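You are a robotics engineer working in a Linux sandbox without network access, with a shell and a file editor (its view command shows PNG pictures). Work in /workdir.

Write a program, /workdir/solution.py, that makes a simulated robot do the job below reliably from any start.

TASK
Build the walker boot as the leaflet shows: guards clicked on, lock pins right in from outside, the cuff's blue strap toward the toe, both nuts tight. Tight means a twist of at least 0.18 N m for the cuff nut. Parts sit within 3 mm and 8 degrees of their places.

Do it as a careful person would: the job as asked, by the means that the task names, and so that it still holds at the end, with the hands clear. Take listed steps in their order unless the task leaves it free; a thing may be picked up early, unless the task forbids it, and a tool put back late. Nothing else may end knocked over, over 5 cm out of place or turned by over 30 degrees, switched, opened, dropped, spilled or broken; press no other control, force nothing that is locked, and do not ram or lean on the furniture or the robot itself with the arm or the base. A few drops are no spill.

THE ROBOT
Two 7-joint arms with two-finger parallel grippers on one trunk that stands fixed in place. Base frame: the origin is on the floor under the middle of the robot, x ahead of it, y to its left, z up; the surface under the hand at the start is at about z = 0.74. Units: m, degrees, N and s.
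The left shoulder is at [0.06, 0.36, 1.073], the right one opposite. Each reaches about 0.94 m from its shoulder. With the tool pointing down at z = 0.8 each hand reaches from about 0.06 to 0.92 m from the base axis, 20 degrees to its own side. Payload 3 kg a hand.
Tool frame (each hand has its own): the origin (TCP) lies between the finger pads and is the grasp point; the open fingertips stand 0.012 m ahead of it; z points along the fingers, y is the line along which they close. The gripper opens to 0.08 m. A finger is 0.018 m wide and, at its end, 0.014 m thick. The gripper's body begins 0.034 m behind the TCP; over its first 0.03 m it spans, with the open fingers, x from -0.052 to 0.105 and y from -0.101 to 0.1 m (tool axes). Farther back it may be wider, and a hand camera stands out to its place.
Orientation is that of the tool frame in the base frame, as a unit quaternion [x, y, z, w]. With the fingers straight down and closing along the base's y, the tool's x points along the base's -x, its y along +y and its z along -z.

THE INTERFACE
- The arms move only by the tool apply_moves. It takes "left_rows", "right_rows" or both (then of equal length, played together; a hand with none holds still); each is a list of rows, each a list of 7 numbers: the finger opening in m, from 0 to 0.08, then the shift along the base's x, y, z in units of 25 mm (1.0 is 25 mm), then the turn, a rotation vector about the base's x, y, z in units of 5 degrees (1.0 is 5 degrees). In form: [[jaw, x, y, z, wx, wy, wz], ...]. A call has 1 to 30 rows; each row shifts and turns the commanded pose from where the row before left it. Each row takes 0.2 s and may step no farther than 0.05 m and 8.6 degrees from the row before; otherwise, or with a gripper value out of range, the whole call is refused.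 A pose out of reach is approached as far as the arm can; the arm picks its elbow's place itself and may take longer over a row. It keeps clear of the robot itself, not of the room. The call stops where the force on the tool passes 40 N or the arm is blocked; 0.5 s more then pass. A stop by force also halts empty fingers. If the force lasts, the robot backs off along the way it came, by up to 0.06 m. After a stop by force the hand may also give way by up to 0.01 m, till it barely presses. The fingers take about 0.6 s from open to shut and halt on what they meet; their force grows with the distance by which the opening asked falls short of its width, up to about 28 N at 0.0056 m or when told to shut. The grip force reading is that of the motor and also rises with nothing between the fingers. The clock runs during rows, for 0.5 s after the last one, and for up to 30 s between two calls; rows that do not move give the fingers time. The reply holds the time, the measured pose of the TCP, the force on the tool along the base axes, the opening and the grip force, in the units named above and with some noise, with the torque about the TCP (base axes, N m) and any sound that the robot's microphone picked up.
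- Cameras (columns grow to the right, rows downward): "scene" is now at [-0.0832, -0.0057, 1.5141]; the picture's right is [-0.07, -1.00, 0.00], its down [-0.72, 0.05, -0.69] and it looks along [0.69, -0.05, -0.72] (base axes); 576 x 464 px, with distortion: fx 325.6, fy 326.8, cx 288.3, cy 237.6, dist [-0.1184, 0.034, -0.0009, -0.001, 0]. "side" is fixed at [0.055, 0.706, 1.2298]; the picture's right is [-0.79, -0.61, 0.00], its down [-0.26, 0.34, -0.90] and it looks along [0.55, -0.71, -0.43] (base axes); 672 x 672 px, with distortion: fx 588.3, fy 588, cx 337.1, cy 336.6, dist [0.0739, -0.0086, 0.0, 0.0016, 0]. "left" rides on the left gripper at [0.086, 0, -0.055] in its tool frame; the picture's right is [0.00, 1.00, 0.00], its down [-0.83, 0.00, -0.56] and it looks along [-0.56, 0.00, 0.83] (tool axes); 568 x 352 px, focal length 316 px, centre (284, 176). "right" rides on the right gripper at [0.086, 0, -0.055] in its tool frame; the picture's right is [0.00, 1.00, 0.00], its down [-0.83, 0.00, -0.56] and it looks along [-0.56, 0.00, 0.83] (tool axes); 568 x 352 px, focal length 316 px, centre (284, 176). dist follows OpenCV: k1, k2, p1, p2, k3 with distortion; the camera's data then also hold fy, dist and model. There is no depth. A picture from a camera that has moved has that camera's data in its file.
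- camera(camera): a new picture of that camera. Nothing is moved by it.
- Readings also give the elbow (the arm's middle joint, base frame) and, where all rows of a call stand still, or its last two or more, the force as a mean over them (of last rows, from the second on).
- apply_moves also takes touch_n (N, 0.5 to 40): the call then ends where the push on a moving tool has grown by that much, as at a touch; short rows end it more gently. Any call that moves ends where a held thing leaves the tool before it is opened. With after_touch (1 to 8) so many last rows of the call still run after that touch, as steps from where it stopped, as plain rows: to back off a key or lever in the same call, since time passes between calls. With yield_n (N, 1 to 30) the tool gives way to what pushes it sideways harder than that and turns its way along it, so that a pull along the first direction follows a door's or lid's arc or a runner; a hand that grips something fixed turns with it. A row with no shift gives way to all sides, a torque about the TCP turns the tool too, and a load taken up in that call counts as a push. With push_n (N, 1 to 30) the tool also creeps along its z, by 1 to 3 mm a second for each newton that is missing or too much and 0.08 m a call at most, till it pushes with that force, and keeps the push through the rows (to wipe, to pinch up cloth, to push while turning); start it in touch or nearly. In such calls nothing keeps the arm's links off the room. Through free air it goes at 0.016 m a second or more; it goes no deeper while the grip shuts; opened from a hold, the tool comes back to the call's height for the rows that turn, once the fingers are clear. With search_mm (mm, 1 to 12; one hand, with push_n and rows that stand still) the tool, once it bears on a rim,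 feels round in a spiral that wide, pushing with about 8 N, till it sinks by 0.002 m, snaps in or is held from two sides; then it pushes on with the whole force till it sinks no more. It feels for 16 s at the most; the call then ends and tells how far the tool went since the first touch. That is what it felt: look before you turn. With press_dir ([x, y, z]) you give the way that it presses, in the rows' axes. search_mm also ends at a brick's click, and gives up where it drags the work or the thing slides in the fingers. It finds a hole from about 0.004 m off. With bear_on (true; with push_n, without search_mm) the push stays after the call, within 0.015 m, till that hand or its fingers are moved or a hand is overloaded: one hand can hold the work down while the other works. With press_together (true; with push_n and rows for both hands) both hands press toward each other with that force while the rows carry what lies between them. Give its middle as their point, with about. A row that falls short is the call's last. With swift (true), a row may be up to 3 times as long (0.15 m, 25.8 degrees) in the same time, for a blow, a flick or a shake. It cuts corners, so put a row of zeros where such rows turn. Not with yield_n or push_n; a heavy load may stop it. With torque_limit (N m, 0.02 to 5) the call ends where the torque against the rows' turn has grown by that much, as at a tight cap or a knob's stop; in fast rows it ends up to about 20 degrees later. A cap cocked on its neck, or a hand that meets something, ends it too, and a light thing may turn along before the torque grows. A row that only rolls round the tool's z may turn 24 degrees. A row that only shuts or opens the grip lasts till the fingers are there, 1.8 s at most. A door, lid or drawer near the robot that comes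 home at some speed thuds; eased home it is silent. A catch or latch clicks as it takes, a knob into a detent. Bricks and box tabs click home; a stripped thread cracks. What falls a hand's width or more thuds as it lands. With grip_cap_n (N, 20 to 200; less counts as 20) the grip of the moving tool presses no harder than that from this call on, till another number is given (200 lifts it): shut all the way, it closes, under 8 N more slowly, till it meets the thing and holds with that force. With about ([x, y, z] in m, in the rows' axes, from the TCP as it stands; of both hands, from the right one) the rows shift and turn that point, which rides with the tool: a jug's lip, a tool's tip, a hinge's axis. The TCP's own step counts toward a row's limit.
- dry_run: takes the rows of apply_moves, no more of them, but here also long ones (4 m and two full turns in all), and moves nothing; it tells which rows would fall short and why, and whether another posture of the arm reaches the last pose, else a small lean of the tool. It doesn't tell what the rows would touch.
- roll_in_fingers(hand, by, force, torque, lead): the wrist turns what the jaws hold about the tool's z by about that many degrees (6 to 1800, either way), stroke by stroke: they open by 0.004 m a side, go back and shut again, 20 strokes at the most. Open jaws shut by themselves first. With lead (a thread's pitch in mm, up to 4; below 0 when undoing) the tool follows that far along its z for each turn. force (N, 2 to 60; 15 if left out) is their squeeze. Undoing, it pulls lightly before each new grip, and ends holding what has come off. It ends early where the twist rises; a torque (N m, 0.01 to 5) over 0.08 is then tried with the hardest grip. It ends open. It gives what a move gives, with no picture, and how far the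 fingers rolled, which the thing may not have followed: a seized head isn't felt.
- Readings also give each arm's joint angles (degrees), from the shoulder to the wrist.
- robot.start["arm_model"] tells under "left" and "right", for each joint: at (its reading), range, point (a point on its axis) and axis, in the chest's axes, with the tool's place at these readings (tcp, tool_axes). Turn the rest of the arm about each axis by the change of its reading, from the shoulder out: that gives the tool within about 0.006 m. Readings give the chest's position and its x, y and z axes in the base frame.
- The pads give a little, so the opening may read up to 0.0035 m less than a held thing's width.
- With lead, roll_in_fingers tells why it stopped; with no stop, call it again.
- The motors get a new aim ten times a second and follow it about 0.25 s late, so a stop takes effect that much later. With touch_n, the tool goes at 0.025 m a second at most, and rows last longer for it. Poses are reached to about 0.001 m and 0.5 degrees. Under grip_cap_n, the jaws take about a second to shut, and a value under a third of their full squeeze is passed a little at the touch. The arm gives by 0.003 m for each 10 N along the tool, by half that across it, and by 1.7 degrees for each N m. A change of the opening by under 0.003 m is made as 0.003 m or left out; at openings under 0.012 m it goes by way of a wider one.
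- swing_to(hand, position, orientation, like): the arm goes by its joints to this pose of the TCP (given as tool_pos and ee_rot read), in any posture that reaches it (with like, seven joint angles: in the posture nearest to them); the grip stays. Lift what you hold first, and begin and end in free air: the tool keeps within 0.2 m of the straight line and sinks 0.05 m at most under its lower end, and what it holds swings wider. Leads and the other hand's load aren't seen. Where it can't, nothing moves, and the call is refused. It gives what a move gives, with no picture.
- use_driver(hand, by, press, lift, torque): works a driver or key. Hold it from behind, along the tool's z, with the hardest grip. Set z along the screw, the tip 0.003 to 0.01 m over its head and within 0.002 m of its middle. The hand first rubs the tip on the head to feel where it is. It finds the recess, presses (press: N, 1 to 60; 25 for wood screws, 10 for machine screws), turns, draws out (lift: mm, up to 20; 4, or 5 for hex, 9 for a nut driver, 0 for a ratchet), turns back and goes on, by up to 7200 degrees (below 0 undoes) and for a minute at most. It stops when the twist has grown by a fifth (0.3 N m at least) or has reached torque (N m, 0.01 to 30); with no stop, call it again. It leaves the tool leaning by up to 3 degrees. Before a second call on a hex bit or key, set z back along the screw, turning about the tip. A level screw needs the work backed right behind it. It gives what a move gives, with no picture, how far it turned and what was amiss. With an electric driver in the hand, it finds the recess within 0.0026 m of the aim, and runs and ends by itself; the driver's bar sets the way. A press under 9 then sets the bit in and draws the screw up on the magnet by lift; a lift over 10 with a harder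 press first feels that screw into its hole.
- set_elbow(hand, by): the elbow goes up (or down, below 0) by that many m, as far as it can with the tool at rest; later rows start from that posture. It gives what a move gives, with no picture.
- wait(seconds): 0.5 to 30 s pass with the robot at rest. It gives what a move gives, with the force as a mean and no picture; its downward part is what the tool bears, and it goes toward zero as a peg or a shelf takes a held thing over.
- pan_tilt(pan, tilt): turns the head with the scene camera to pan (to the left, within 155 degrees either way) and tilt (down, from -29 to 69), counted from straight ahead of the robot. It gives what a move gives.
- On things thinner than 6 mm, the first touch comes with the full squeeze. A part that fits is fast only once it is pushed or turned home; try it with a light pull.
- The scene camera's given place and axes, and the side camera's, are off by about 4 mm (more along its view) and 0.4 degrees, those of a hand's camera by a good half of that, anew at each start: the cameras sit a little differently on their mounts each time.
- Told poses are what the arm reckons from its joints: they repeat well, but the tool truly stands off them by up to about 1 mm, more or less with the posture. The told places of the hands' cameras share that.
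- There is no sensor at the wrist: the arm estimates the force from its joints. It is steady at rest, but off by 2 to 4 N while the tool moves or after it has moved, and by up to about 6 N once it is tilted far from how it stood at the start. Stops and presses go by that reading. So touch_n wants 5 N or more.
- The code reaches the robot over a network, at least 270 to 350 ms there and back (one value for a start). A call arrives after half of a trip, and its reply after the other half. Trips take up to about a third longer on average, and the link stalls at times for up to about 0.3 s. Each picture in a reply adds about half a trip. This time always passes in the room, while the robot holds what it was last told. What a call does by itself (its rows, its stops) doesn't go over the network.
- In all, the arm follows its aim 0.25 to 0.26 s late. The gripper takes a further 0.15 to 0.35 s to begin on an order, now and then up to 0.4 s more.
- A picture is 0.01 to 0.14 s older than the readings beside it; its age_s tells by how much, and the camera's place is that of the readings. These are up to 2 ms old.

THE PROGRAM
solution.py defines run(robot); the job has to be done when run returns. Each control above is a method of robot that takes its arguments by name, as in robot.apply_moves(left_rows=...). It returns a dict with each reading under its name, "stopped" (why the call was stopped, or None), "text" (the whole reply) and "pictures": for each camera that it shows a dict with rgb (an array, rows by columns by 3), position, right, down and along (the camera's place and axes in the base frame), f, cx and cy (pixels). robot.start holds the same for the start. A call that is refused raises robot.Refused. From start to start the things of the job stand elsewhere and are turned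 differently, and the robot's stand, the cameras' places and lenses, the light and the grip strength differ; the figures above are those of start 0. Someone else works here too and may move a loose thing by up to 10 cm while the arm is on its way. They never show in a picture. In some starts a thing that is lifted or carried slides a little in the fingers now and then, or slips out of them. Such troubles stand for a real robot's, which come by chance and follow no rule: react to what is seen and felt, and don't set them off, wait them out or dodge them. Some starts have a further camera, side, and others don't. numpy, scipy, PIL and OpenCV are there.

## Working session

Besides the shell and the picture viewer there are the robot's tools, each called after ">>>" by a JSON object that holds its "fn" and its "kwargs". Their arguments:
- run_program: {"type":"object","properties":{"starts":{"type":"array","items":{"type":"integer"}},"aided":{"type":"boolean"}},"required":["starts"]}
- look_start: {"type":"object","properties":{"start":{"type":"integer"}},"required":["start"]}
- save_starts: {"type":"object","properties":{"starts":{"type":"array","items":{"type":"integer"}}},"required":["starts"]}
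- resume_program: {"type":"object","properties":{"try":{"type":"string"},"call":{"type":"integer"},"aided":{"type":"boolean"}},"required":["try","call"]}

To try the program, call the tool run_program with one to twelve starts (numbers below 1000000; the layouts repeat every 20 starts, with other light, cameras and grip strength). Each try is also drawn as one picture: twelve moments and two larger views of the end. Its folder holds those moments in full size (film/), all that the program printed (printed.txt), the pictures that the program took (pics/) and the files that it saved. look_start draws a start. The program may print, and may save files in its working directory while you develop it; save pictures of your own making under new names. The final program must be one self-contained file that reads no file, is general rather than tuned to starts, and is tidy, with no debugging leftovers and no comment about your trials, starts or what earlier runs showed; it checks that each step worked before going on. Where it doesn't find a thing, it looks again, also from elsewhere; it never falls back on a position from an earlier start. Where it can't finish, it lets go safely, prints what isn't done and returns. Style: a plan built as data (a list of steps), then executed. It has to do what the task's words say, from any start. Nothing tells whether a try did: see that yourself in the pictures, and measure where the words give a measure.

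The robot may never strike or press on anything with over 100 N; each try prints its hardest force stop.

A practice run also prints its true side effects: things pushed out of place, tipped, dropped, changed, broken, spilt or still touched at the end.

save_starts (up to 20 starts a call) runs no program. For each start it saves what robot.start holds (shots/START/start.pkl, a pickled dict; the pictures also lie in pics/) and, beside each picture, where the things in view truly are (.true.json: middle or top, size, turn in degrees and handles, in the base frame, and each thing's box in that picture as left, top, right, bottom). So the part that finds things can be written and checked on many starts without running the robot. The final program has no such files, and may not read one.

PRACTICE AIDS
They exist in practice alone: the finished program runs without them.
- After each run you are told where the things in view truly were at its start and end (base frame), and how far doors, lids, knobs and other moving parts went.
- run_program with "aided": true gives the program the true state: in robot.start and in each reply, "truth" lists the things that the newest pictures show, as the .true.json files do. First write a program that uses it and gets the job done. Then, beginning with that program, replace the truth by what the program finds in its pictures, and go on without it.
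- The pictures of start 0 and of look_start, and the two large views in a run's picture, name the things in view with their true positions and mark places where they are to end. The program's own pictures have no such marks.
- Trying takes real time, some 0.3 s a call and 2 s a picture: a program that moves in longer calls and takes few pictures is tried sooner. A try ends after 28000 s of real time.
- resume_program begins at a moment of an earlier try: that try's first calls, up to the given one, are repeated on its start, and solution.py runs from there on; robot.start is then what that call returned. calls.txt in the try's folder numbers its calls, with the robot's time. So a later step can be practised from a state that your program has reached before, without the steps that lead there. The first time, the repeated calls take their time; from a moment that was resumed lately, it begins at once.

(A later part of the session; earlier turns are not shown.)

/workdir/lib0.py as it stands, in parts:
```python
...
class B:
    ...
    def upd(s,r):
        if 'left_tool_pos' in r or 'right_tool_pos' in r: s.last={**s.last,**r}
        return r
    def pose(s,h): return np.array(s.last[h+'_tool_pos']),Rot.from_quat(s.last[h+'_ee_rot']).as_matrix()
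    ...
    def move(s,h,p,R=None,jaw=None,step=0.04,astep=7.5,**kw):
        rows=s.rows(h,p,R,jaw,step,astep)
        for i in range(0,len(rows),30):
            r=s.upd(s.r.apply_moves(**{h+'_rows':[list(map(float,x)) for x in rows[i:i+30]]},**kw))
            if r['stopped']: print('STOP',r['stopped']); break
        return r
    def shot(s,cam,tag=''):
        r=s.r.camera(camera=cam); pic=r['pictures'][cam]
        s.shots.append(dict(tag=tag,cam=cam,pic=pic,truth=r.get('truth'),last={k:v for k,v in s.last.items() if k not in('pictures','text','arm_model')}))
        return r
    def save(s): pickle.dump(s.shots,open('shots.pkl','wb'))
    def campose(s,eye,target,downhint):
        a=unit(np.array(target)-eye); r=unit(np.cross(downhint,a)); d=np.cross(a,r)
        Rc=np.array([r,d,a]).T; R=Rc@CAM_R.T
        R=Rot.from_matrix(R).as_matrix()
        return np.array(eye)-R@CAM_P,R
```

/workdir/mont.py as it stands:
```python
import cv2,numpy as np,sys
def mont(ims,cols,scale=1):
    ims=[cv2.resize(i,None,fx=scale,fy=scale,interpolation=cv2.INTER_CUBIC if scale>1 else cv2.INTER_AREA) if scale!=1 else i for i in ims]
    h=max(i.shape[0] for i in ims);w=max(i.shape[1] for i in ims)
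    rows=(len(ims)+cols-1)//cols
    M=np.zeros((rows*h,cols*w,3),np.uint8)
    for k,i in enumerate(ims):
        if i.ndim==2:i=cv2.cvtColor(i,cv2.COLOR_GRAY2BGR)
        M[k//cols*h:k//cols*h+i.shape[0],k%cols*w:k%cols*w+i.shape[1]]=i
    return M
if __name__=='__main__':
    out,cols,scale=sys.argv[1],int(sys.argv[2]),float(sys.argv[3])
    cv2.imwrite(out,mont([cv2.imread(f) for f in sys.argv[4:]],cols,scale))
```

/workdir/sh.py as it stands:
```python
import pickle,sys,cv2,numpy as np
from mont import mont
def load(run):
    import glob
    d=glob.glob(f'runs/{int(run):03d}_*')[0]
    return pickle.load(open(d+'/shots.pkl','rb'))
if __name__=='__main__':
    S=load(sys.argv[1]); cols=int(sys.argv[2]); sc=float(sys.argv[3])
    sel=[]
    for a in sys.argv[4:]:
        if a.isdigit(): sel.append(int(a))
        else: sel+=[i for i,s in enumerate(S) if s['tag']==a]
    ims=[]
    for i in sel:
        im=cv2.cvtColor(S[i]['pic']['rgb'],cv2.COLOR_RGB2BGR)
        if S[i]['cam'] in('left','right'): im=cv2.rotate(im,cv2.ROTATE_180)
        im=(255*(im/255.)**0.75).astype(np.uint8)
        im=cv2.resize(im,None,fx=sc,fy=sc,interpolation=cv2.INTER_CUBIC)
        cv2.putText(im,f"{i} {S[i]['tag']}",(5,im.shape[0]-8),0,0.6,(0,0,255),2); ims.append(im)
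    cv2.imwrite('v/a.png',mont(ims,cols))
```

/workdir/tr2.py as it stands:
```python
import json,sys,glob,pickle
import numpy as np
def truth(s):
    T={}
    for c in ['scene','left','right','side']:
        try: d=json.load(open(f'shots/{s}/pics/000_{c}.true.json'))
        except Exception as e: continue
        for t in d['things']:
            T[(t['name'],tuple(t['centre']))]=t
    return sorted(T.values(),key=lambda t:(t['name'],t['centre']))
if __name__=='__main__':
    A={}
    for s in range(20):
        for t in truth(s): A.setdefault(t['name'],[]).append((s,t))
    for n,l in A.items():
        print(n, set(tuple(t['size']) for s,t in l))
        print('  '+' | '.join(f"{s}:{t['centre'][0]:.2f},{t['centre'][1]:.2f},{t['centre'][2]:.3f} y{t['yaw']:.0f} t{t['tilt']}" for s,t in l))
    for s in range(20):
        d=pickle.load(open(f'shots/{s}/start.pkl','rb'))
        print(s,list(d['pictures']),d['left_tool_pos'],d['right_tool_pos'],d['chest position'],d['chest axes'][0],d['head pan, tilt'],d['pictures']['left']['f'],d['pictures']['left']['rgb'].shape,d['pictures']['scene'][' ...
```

View /workdir/v/b.png

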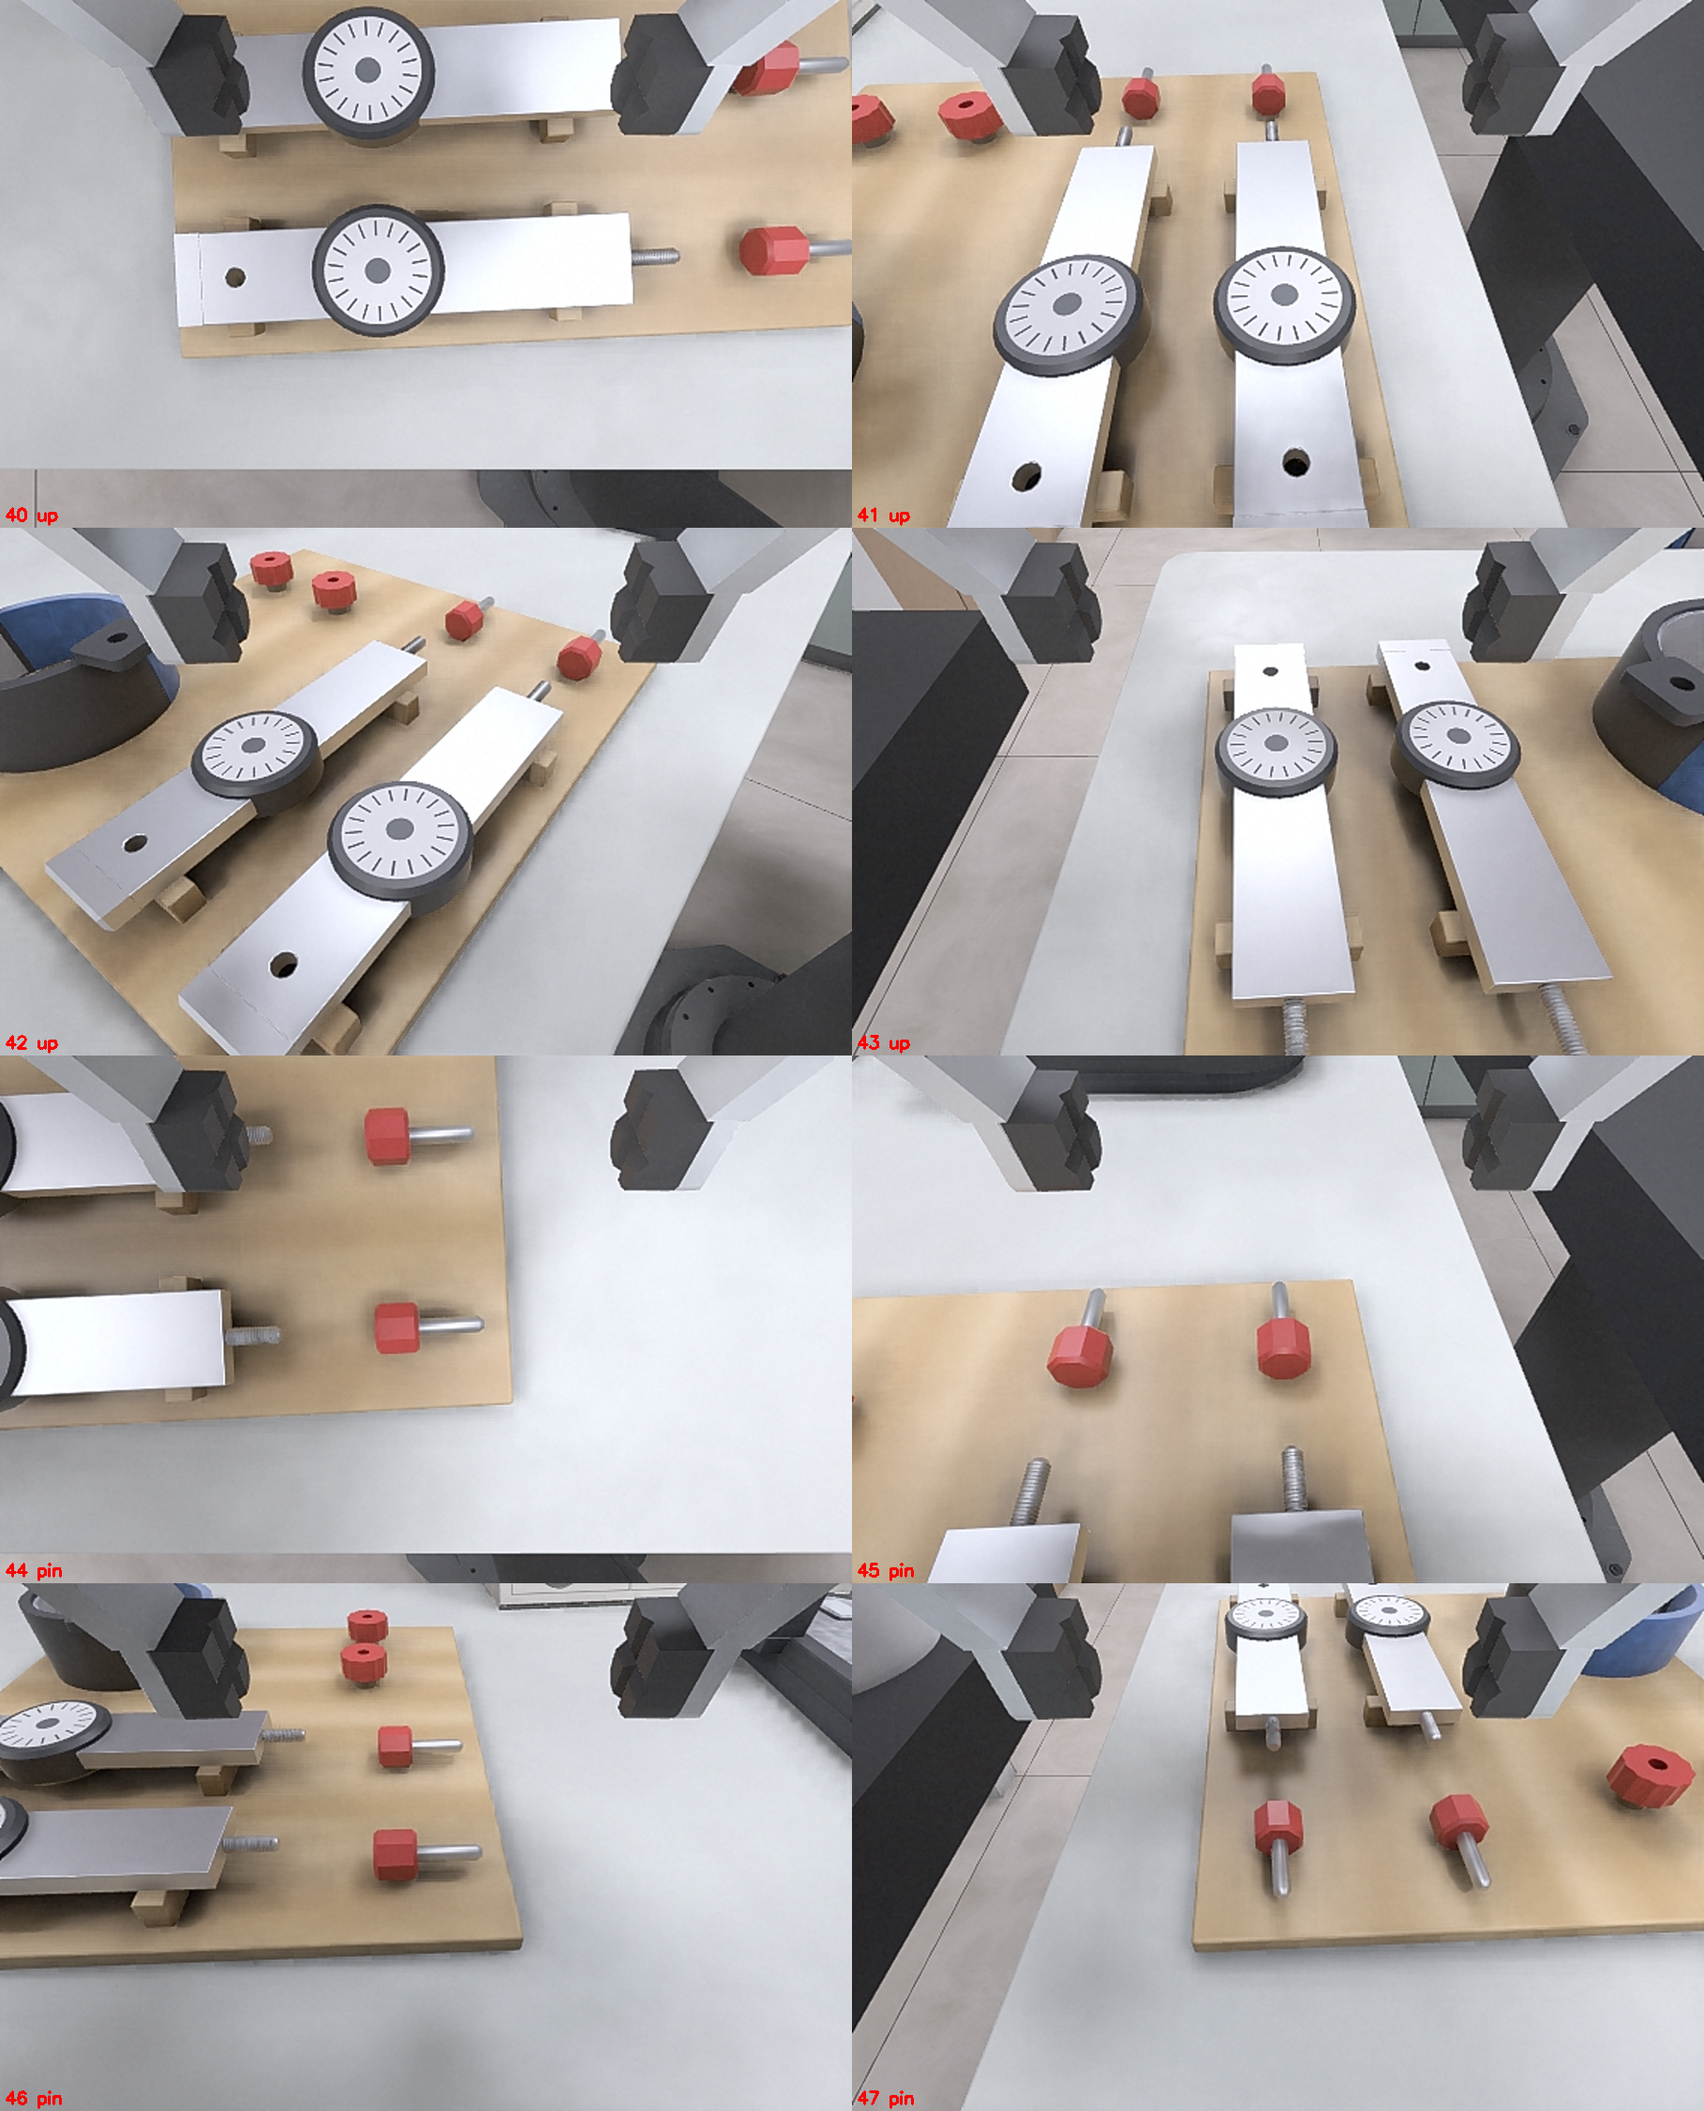

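View /workdir/v/a.png

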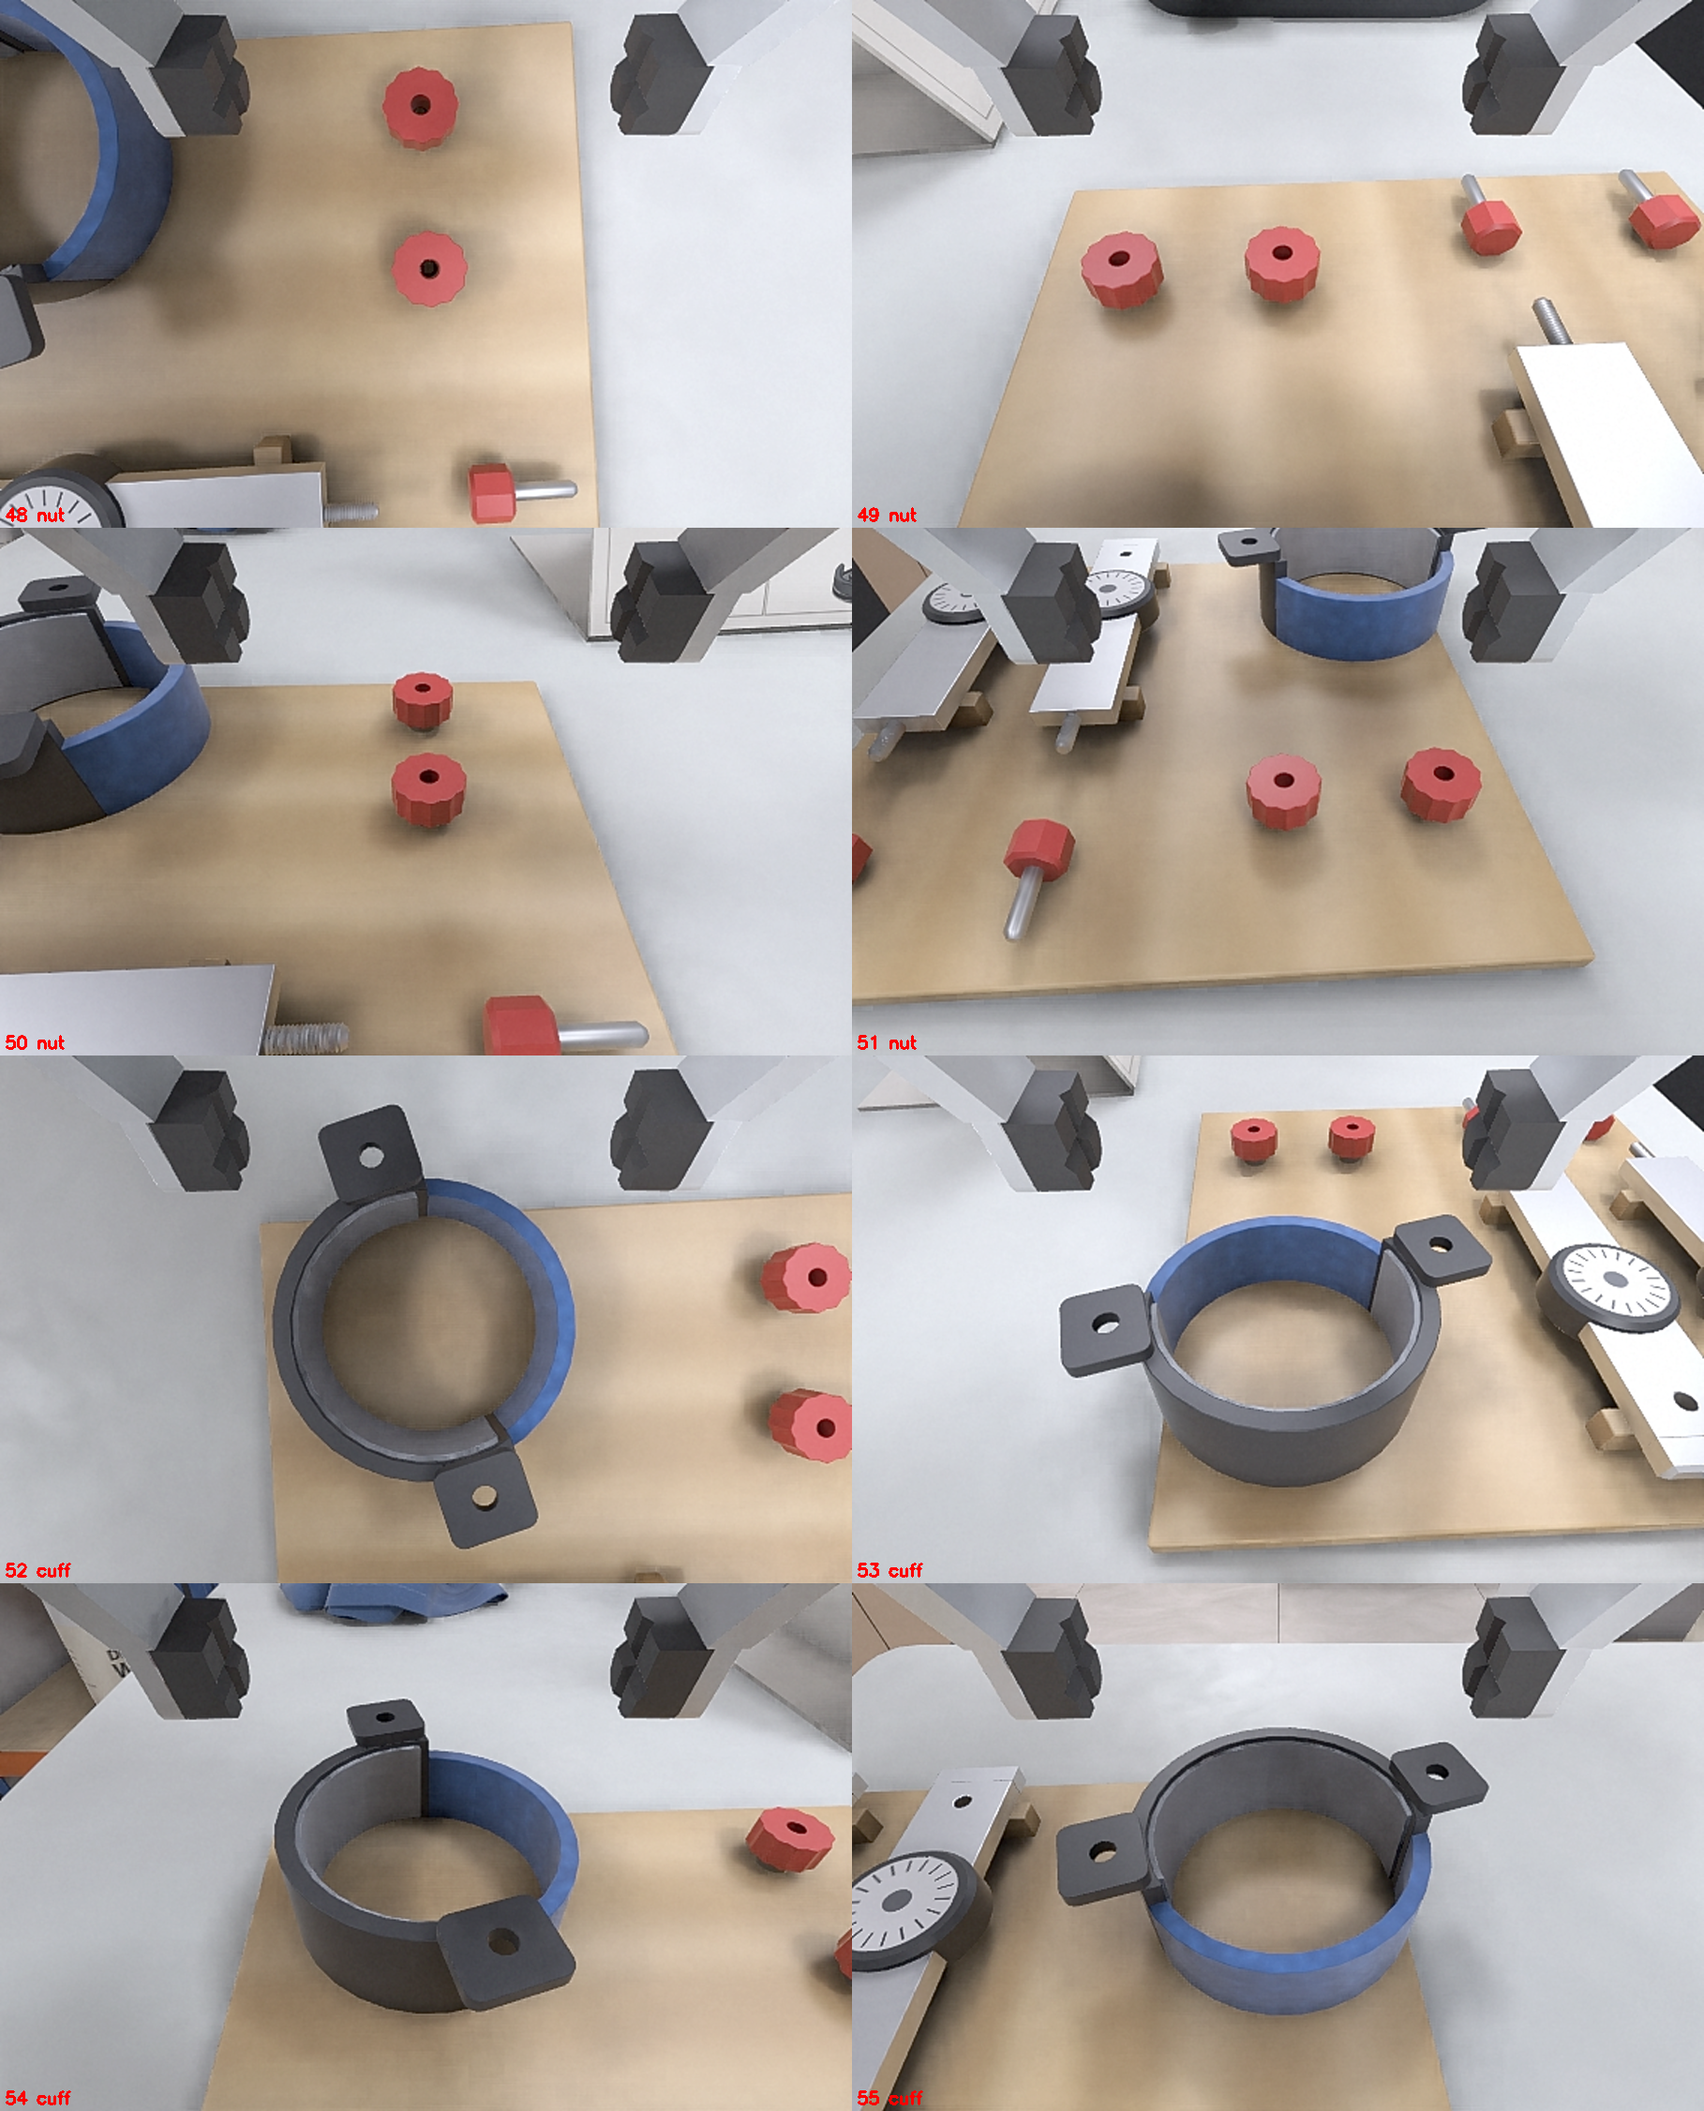

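```bash
cd /workdir; cat > ex2.py <<'E'
def run(robot):
    b=B(robot)
    def view(h,t,az,el,dist,tag):
        t=np.array(t); d=np.array([np.cos(np.radians(az))*np.cos(np.radians(el)),np.sin(np.radians(az))*np.cos(np.radians(el)),np.sin(np.radians(el))])
        hint=np.array([-np.cos(np.radians(az)),-np.sin(np.radians(az)),1.0])
        p,R=b.campose(t+d*dist,t,hint)
        r=b.move(h,p,R)
        e=np.linalg.norm(b.pose(h)[0]-p)
        if e>0.003: print('short',tag,az,el,e,r['text'])
        print(tag,az,r[h+'_joint angles'])
        b.shot(h,tag)
    b.move('left',[0.5,0.42,1.09])
    for t,tag in [([0.36,-0.349,0.755],'long'),([0.419,-0.473,0.755],'mid'),([0.398,-0.255,0.753],'short'),([0.53,-0.253,0.753],'cush'),([0.491,-0.393,0.768],'hg'),([0.581,-0.369,0.761],'tg')]:
        for az,el,dist in [(180,90,0.16),(105,50,0.17),(180,45,0.17),(255,50,0.17)]:
            view('right',t,az,el,dist,tag)
    r=robot.dry_run(right_rows=[[0.08,0,0,0,0,0,30],[0.08,0,0,0,0,0,30],[0.08,20,0,0,0,0,0]])
    print(r)
    r=b.upd(robot.swing_to(hand='right',position=[0.5,-0.3,1.0],orientation=[0,1,0,0],like=[0,0,0,130,0,50,0]))
    print(r['text'])
    b.save()
E
cat lib0.py ex2.py > solution.py
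```

```text
(no output)
```

>>> {"fn": "run_program", "kwargs": {"starts": [14]}}

```text
start 14: the program ran to its end; ended at 88 s after 51 calls; force stops 0; side effects: none; picture: runs/004_start14/film.png
truly, at the start (base frame, m): boot sole middle [0.467, -0.083, 0.773], turned -89.0 degrees; long heel wedge middle [0.36, -0.349, 0.755], turned 98.0 degrees; middle heel wedge middle [0.419, -0.473, 0.755], turned 95.0 degrees; short heel wedge middle [0.398, -0.255, 0.753], turned -90.0 degrees; forefoot cushion middle [0.53, -0.253, 0.753], turned -90.0 degrees; calf cuff middle [0.535, 0.367, 0.77], turned 18.0 degrees; boot upright middle [0.343, 0.325, 0.764], turned -28.0 degrees; lock pin middle [0.35, 0.186, 0.757], turned -87.0 degrees; boot upright middle [0.411, 0.329, 0.764], turned -28.0 degrees; lock pin middle [0.418, 0.189, 0.757], turned -87.0 degrees; toe guard middle [0.581, -0.369, 0.761], turned 128.0 degrees; heel guard middle [0.491, -0.393, 0.768], turned -90.0 degrees; cuff nut middle [0.497, 0.222, 0.757], turned -177.0 degrees; cuff nut middle [0.552, 0.225, 0.757], turned -177.0 degrees; boot leaflet middle [0.764, -0.07, 0.873], turned -83.0 degrees; boot right board middle [0.465, -0.345, 0.744], turned -90.0 degrees
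truly, at the end (base frame, m): boot sole middle [0.467, -0.083, 0.773], turned -89.0 degrees; long heel wedge middle [0.351, -0.336, 0.755], turned 123.0 degrees; middle heel wedge middle [0.419, -0.473, 0.755], turned 95.0 degrees; short heel wedge middle [0.398, -0.255, 0.753], turned -90.0 degrees; forefoot cushion middle [0.53, -0.253, 0.753], turned -90.0 degrees; calf cuff middle [0.535, 0.367, 0.77], turned 18.0 degrees; boot upright middle [0.343, 0.325, 0.764], turned -28.0 degrees; lock pin middle [0.35, 0.186, 0.757], turned -87.0 degrees; boot upright middle [0.411, 0.329, 0.764], turned -28.0 degrees; lock pin middle [0.418, 0.189, 0.757], turned -87.0 degrees; toe guard middle [0.581, -0.369, 0.761], turned 128.0 degrees; heel guard middle [0.452, -0.343, 0.768], turned -167.0 degrees; cuff nut middle [0.497, 0.222, 0.757], turned -177.0 degrees; cuff nut middle [0.552, 0.225, 0.757], turned -177.0 degrees; boot right board middle [0.465, -0.345, 0.744], turned -90.0 degrees; boot left board middle [0.448, 0.295, 0.75], turned -87.0 degrees
0 degrees)
right joints allow a turn about the tool's z of: [20.0, 0.0]
chest position: [0.0, -0.0001, 1.0731]
chest axes: [[1.0, 0.0, 0.0], [0.0, 1.0, 0.0], [0.0, 0.0, 1.0]]
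head pan, tilt: [-1.1, 53.4]
long 255 [40.2, -11.2, -49.7, 173.7, -61.8, 14.0, 96.6]
mid 180 [113.8, -36.0, -126.7, 126.8, -35.1, 72.7, 13.5]
mid 105 [103.6, -1.1, -121.2, 163.1, -23.0, 14.1, 79.7]
mid 180 [100.4, -0.9, -110.8, 167.8, 41.0, 1.4, -51.7]
mid 255 [98.8, -3.9, -120.8, 159.7, 7.7, 19.0, -104.5]
short 180 [141.8, -30.0, -130.9, 132.9, -16.3, 62.4, 26.3]
short 105 [145.0, 0.5, -125.1, 163.2, -16.4, 18.4, 110.5]
short 180 [125.7, 35.7, -82.2, 164.9, 88.2, 27.1, -38.6]
short 255 [113.9, 28.2, -86.4, 161.1, 71.2, 34.3, -112.2]
cush 180 [61.5, 62.7, -63.5, 100.1, 50.1, 93.5, -22.0]
cush 105 [98.6, 68.4, -78.6, 134.3, 77.2, 62.6, 45.1]
cush 180 [102.3, 62.1, -77.3, 143.5, 89.9, 51.8, -40.4]
cush 255 [90.3, 57.9, -77.5, 136.9, 80.6, 61.8, -117.0]
hg 180 [61.9, 73.3, -76.7, 111.1, 54.6, 96.6, -42.6]
hg 105 [93.1, 81.7, -85.3, 145.0, 87.0, 75.3, 24.0]
hg 180 [95.0, 80.9, -84.8, 153.4, 100.1, 74.1, -60.6]
hg 255 [82.5, 81.7, -87.6, 144.1, 91.3, 86.2, -136.8]
tg 180 [50.5, 81.5, -77.8, 87.2, 60.8, 107.1, -35.1]
tg 105 [82.3, 81.2, -83.1, 128.1, 84.1, 74.0, 30.4]
tg 180 [84.9, 78.4, -82.1, 137.5, 96.8, 69.5, -54.7]
tg 255 [73.4, 77.7, -83.5, 127.6, 88.6, 81.0, -128.7]
{'stopped': None, 'text': 'right hand would fall short: row 2, 3 (row 2: joint 7 at its end (1 is at the shoulder); short by 0.0 m and 118.0 degrees; no clear posture reaches the last pose from here)', 'right hand would fall short': 'row 2, 3 (row 2: joint 7 at its end (1 is at the shoulder); short by 0.0 m and 118.0 degrees; no clear posture reaches the last pose from here)', 'pictures': {}}
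time_s: 88.2
left_tool_pos: [0.4996, 0.42, 1.0896]
left_ee_rot: [0.001, 1.0, 0.0, 0.0]
left_force: [0.3, -0.4, 2.1]
left_wrist_torque: [0.01, -0.06, 0.04]
left_grip_width: 0.08
left_finger_force: 0.0
left_joint angles: [-3.0, -18.9, -4.4, 136.0, -1.6, 62.8, -6.6]
left_elbow: [0.035, 0.3649, 1.3991]
right_tool_pos: [0.4997, -0.3002, 0.9999]
right_ee_rot: [0.0, 1.0, 0.002, -0.002]
right_force: [-0.3, 1.0, -1.3]
right_wrist_torque: [-0.06, -0.08, 0.03]
right_grip_width: 0.08
right_finger_force: 0.1
right_joint angles: [5.2, -12.2, 2.5, 143.6, 1.1, 48.8, 6.9]
right_elbow: [0.073, -0.3551, 1.3991]
chest position: [-0.0001, -0.0001, 1.0731]
chest axes: [[1.0, -0.0001, 0.0], [0.0001, 1.0, 0.0], [0.0, 0.0, 1.0]]
head pan, tilt: [-1.1, 53.4]
```

```bash
cd /workdir; python3 sh.py 4 3 1.1 0 1 2 4 5 7 8 9 11 12 13 15 16 17 19 20 21 23
```

```text
(no output)
```

View /workdir/v/a.png

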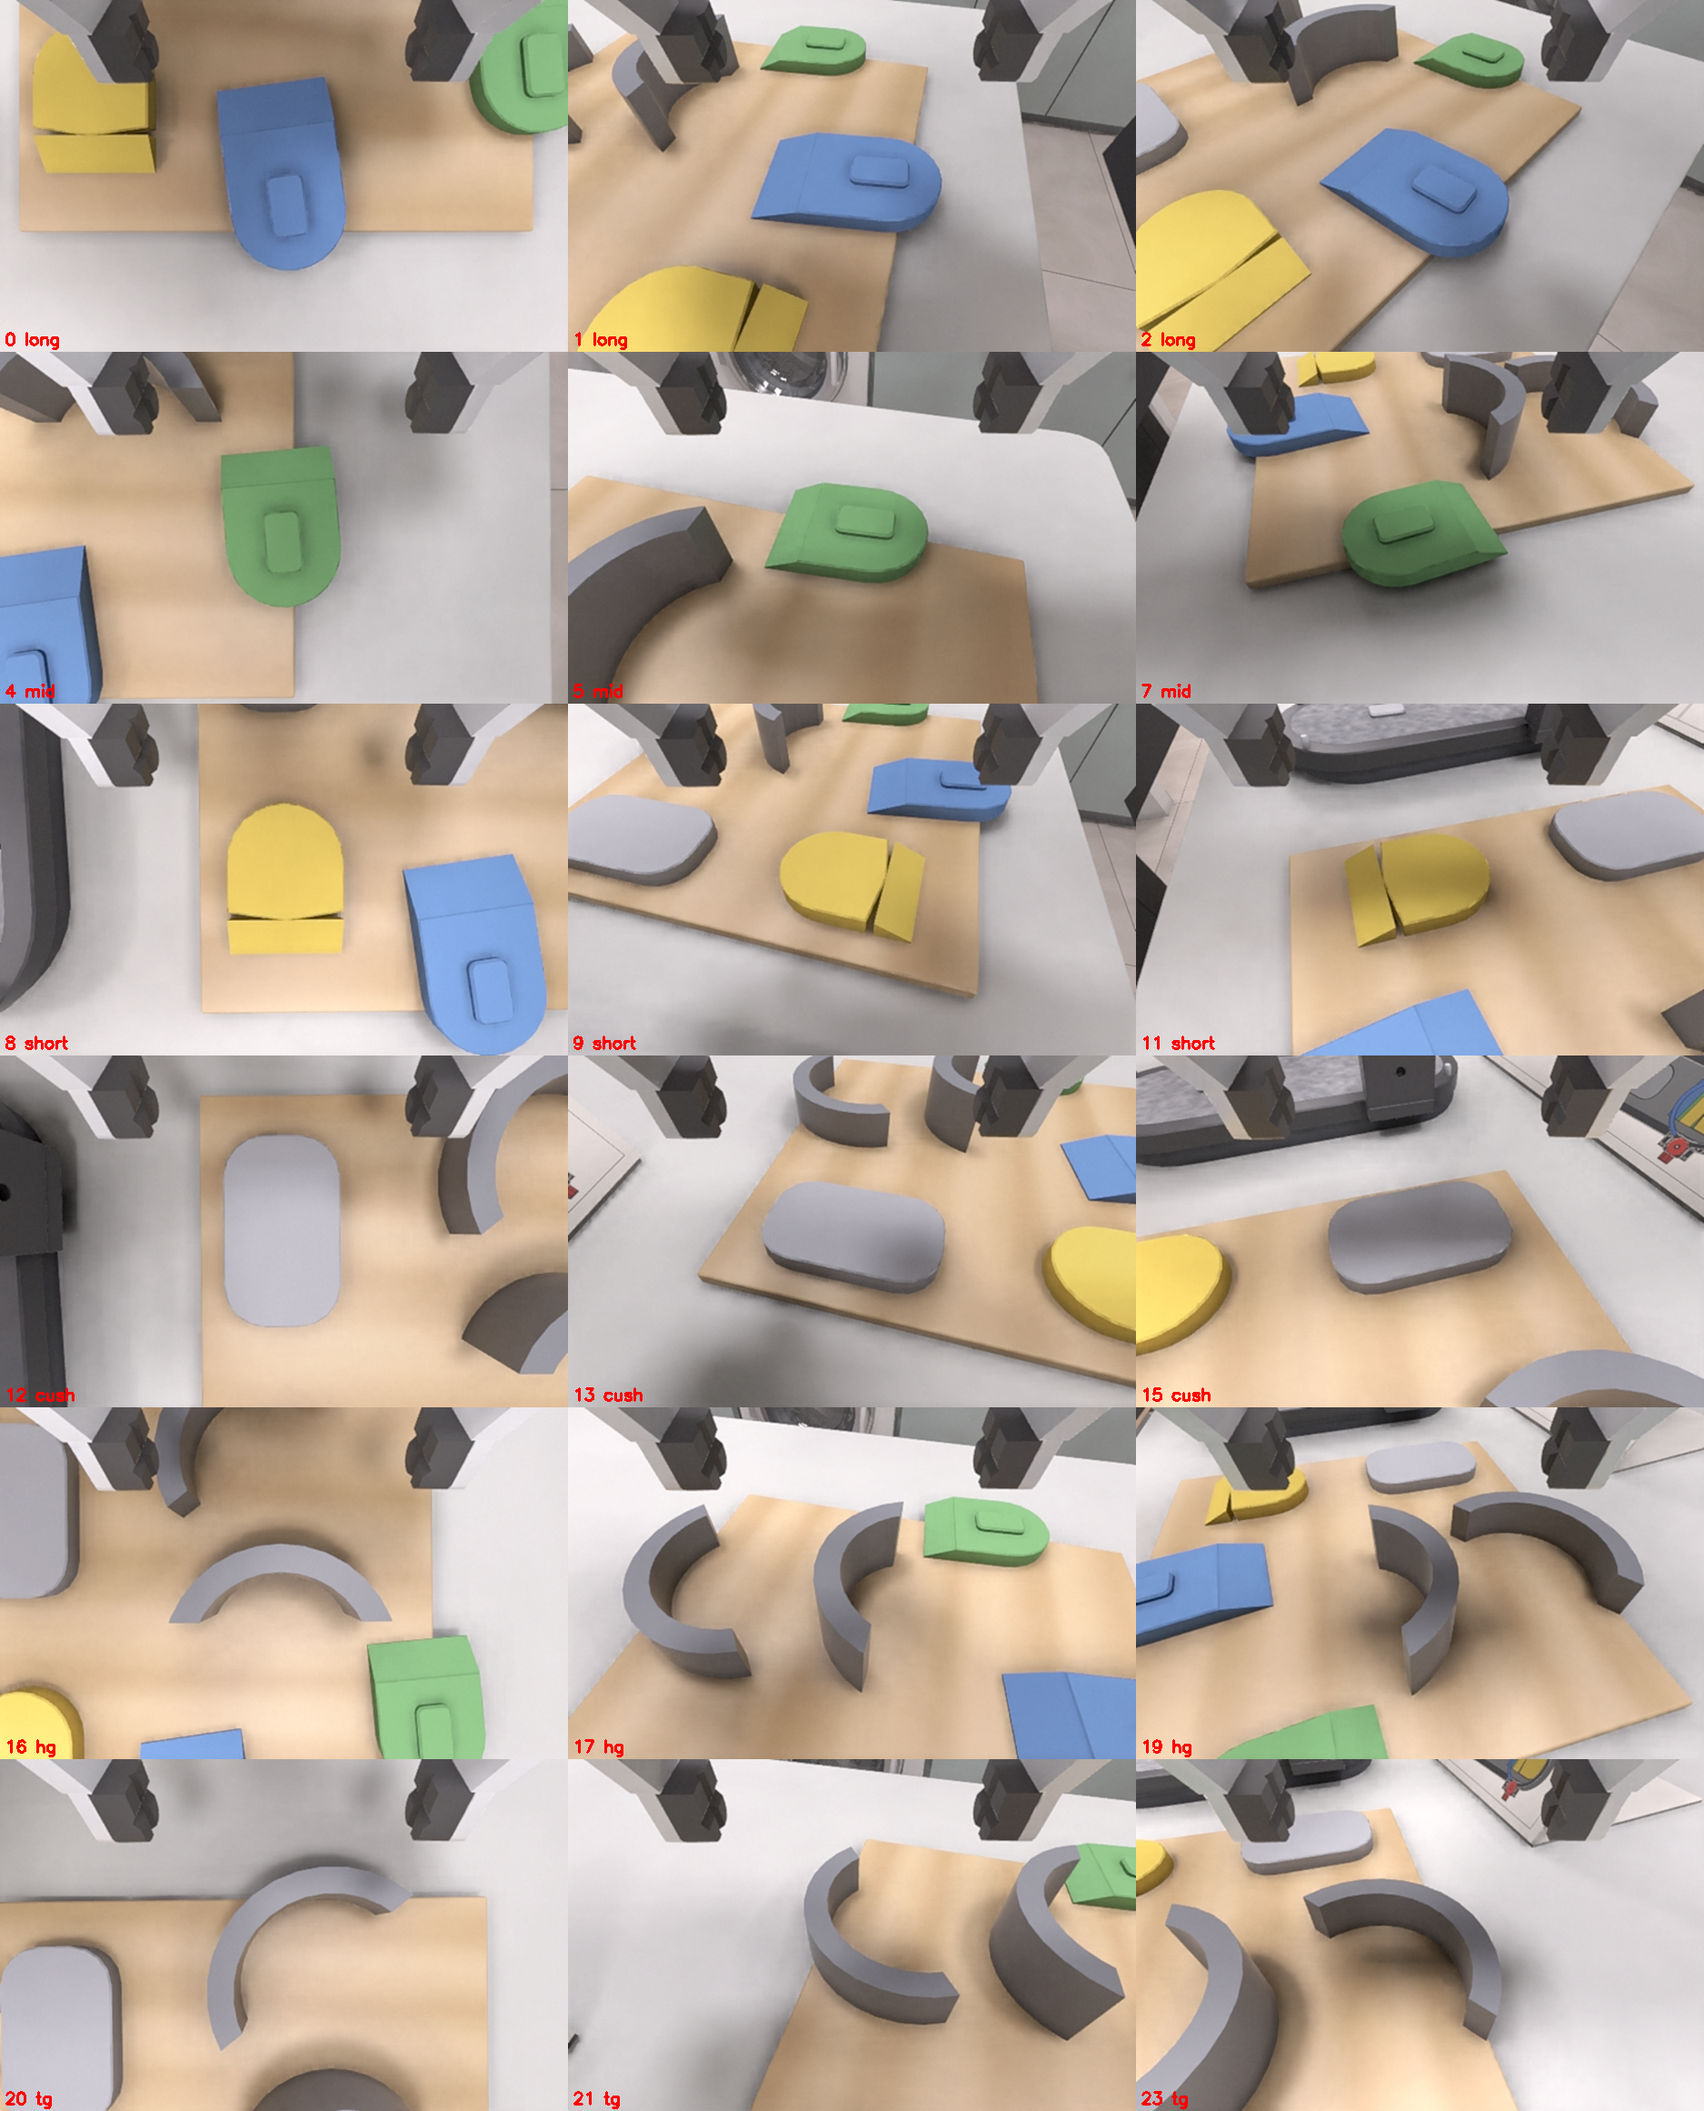

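```bash
cd /workdir
cat > rect.py <<'E'
import numpy as np,cv2
from sh import load
from mont import mont
def proj(pic,P):
    R=np.array([pic['right'],pic['down'],pic['along']]); q=(P-pic['position'])@R.T
    return np.stack([pic['f']*q[...,0]/q[...,2]+pic['cx'],pic['f']*q[...,1]/q[...,2]+pic['cy']],-1)
def rect(pic,c,yaw,z,xr,yr,s=5,grid=10):
    a=np.radians(yaw); ex=np.array([np.cos(a),np.sin(a),0]); ey=np.array([-np.sin(a),np.cos(a),0])
    xs=np.arange(xr[0],xr[1],1/s); ys=np.arange(yr[1],yr[0],-1/s)
    X,Y=np.meshgrid(xs,ys); P=np.array([c[0],c[1],z])+X[...,None]*ex/1000+Y[...,None]*ey/1000
    uv=proj(pic,P).astype(np.float32)-0.5
    im=cv2.remap(cv2.cvtColor(pic['rgb'],cv2.COLOR_RGB2BGR),uv[...,0],uv[...,1],cv2.INTER_CUBIC)
    im=(255*(im/255.)**0.7).astype(np.uint8)
    o=im.copy()
    for x in range(int(np.ceil(xr[0]/grid))*grid,xr[1],grid):
        u=int((x-xr[0])*s); cv2.line(o,(u,0),(u,o.shape[0]),(0,0,255),1); cv2.putText(im,str(x),(u+1,10),0,0.35,(255,0,0),1)
    for y in range(int(np.ceil(yr[0]/grid))*grid,yr[1],grid):
        v=int((yr[1]-y)*s); cv2.line(o,(0,v),(o.shape[1],v),(0,0,255),1); cv2.putText(im,str(y),(0,v-1),0,0.35,(255,0,0),1)
    return cv2.addWeighted(im,0.75,o,0.25,0)
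if __name__=='__main__':
    S=load(3); c=[0.467,-0.083]
    ims=[rect(S[6]['pic'],c,-89,0.766,(-75,75),(40,150),4),rect(S[6]['pic'],c,-89,0.806,(-75,75),(40,150),4),rect(S[12]['pic'],c,-89,0.766,(-75,75),(-150,-40),4)]
    T=load(4)
    ims+=[rect(T[16]['pic'],[.491,-.393],-90,0.788,(-75,75),(-55,55),4),rect(T[20]['pic'],[.581,-.369],128,0.774,(-75,75),(-55,55),4),rect(S[52]['pic'],[.535,.367],18,0.793,(-75,75),(-55,55),4)]
    ims+=[rect(T[0]['pic'],[.36,-.349],98,0.759,(-75,75),(-55,55),4),rect(T[4]['pic'],[.419,-.473],95,0.759,(-75,75),(-55,55),4),rect(T[8]['pic'],[.398,-.255],-90,0.759,(-75,75),(-55,55),4)]
    ims+=[rect(T[12]['pic'],[.53,-.253],-90,0.759,(-75,75),(-55,55),4),rect(S[40]['pic'],[.343,.325],-87,0.768,(-95,55),(-55,55),4),rect(S[44]['pic'],[.343,.325],-87,0.762,(40,190),(-55,55),4)]
    cv2.imwrite('v/a.png',mont(ims,3))
E
python3 rect.py
```

```text
(no output)
```

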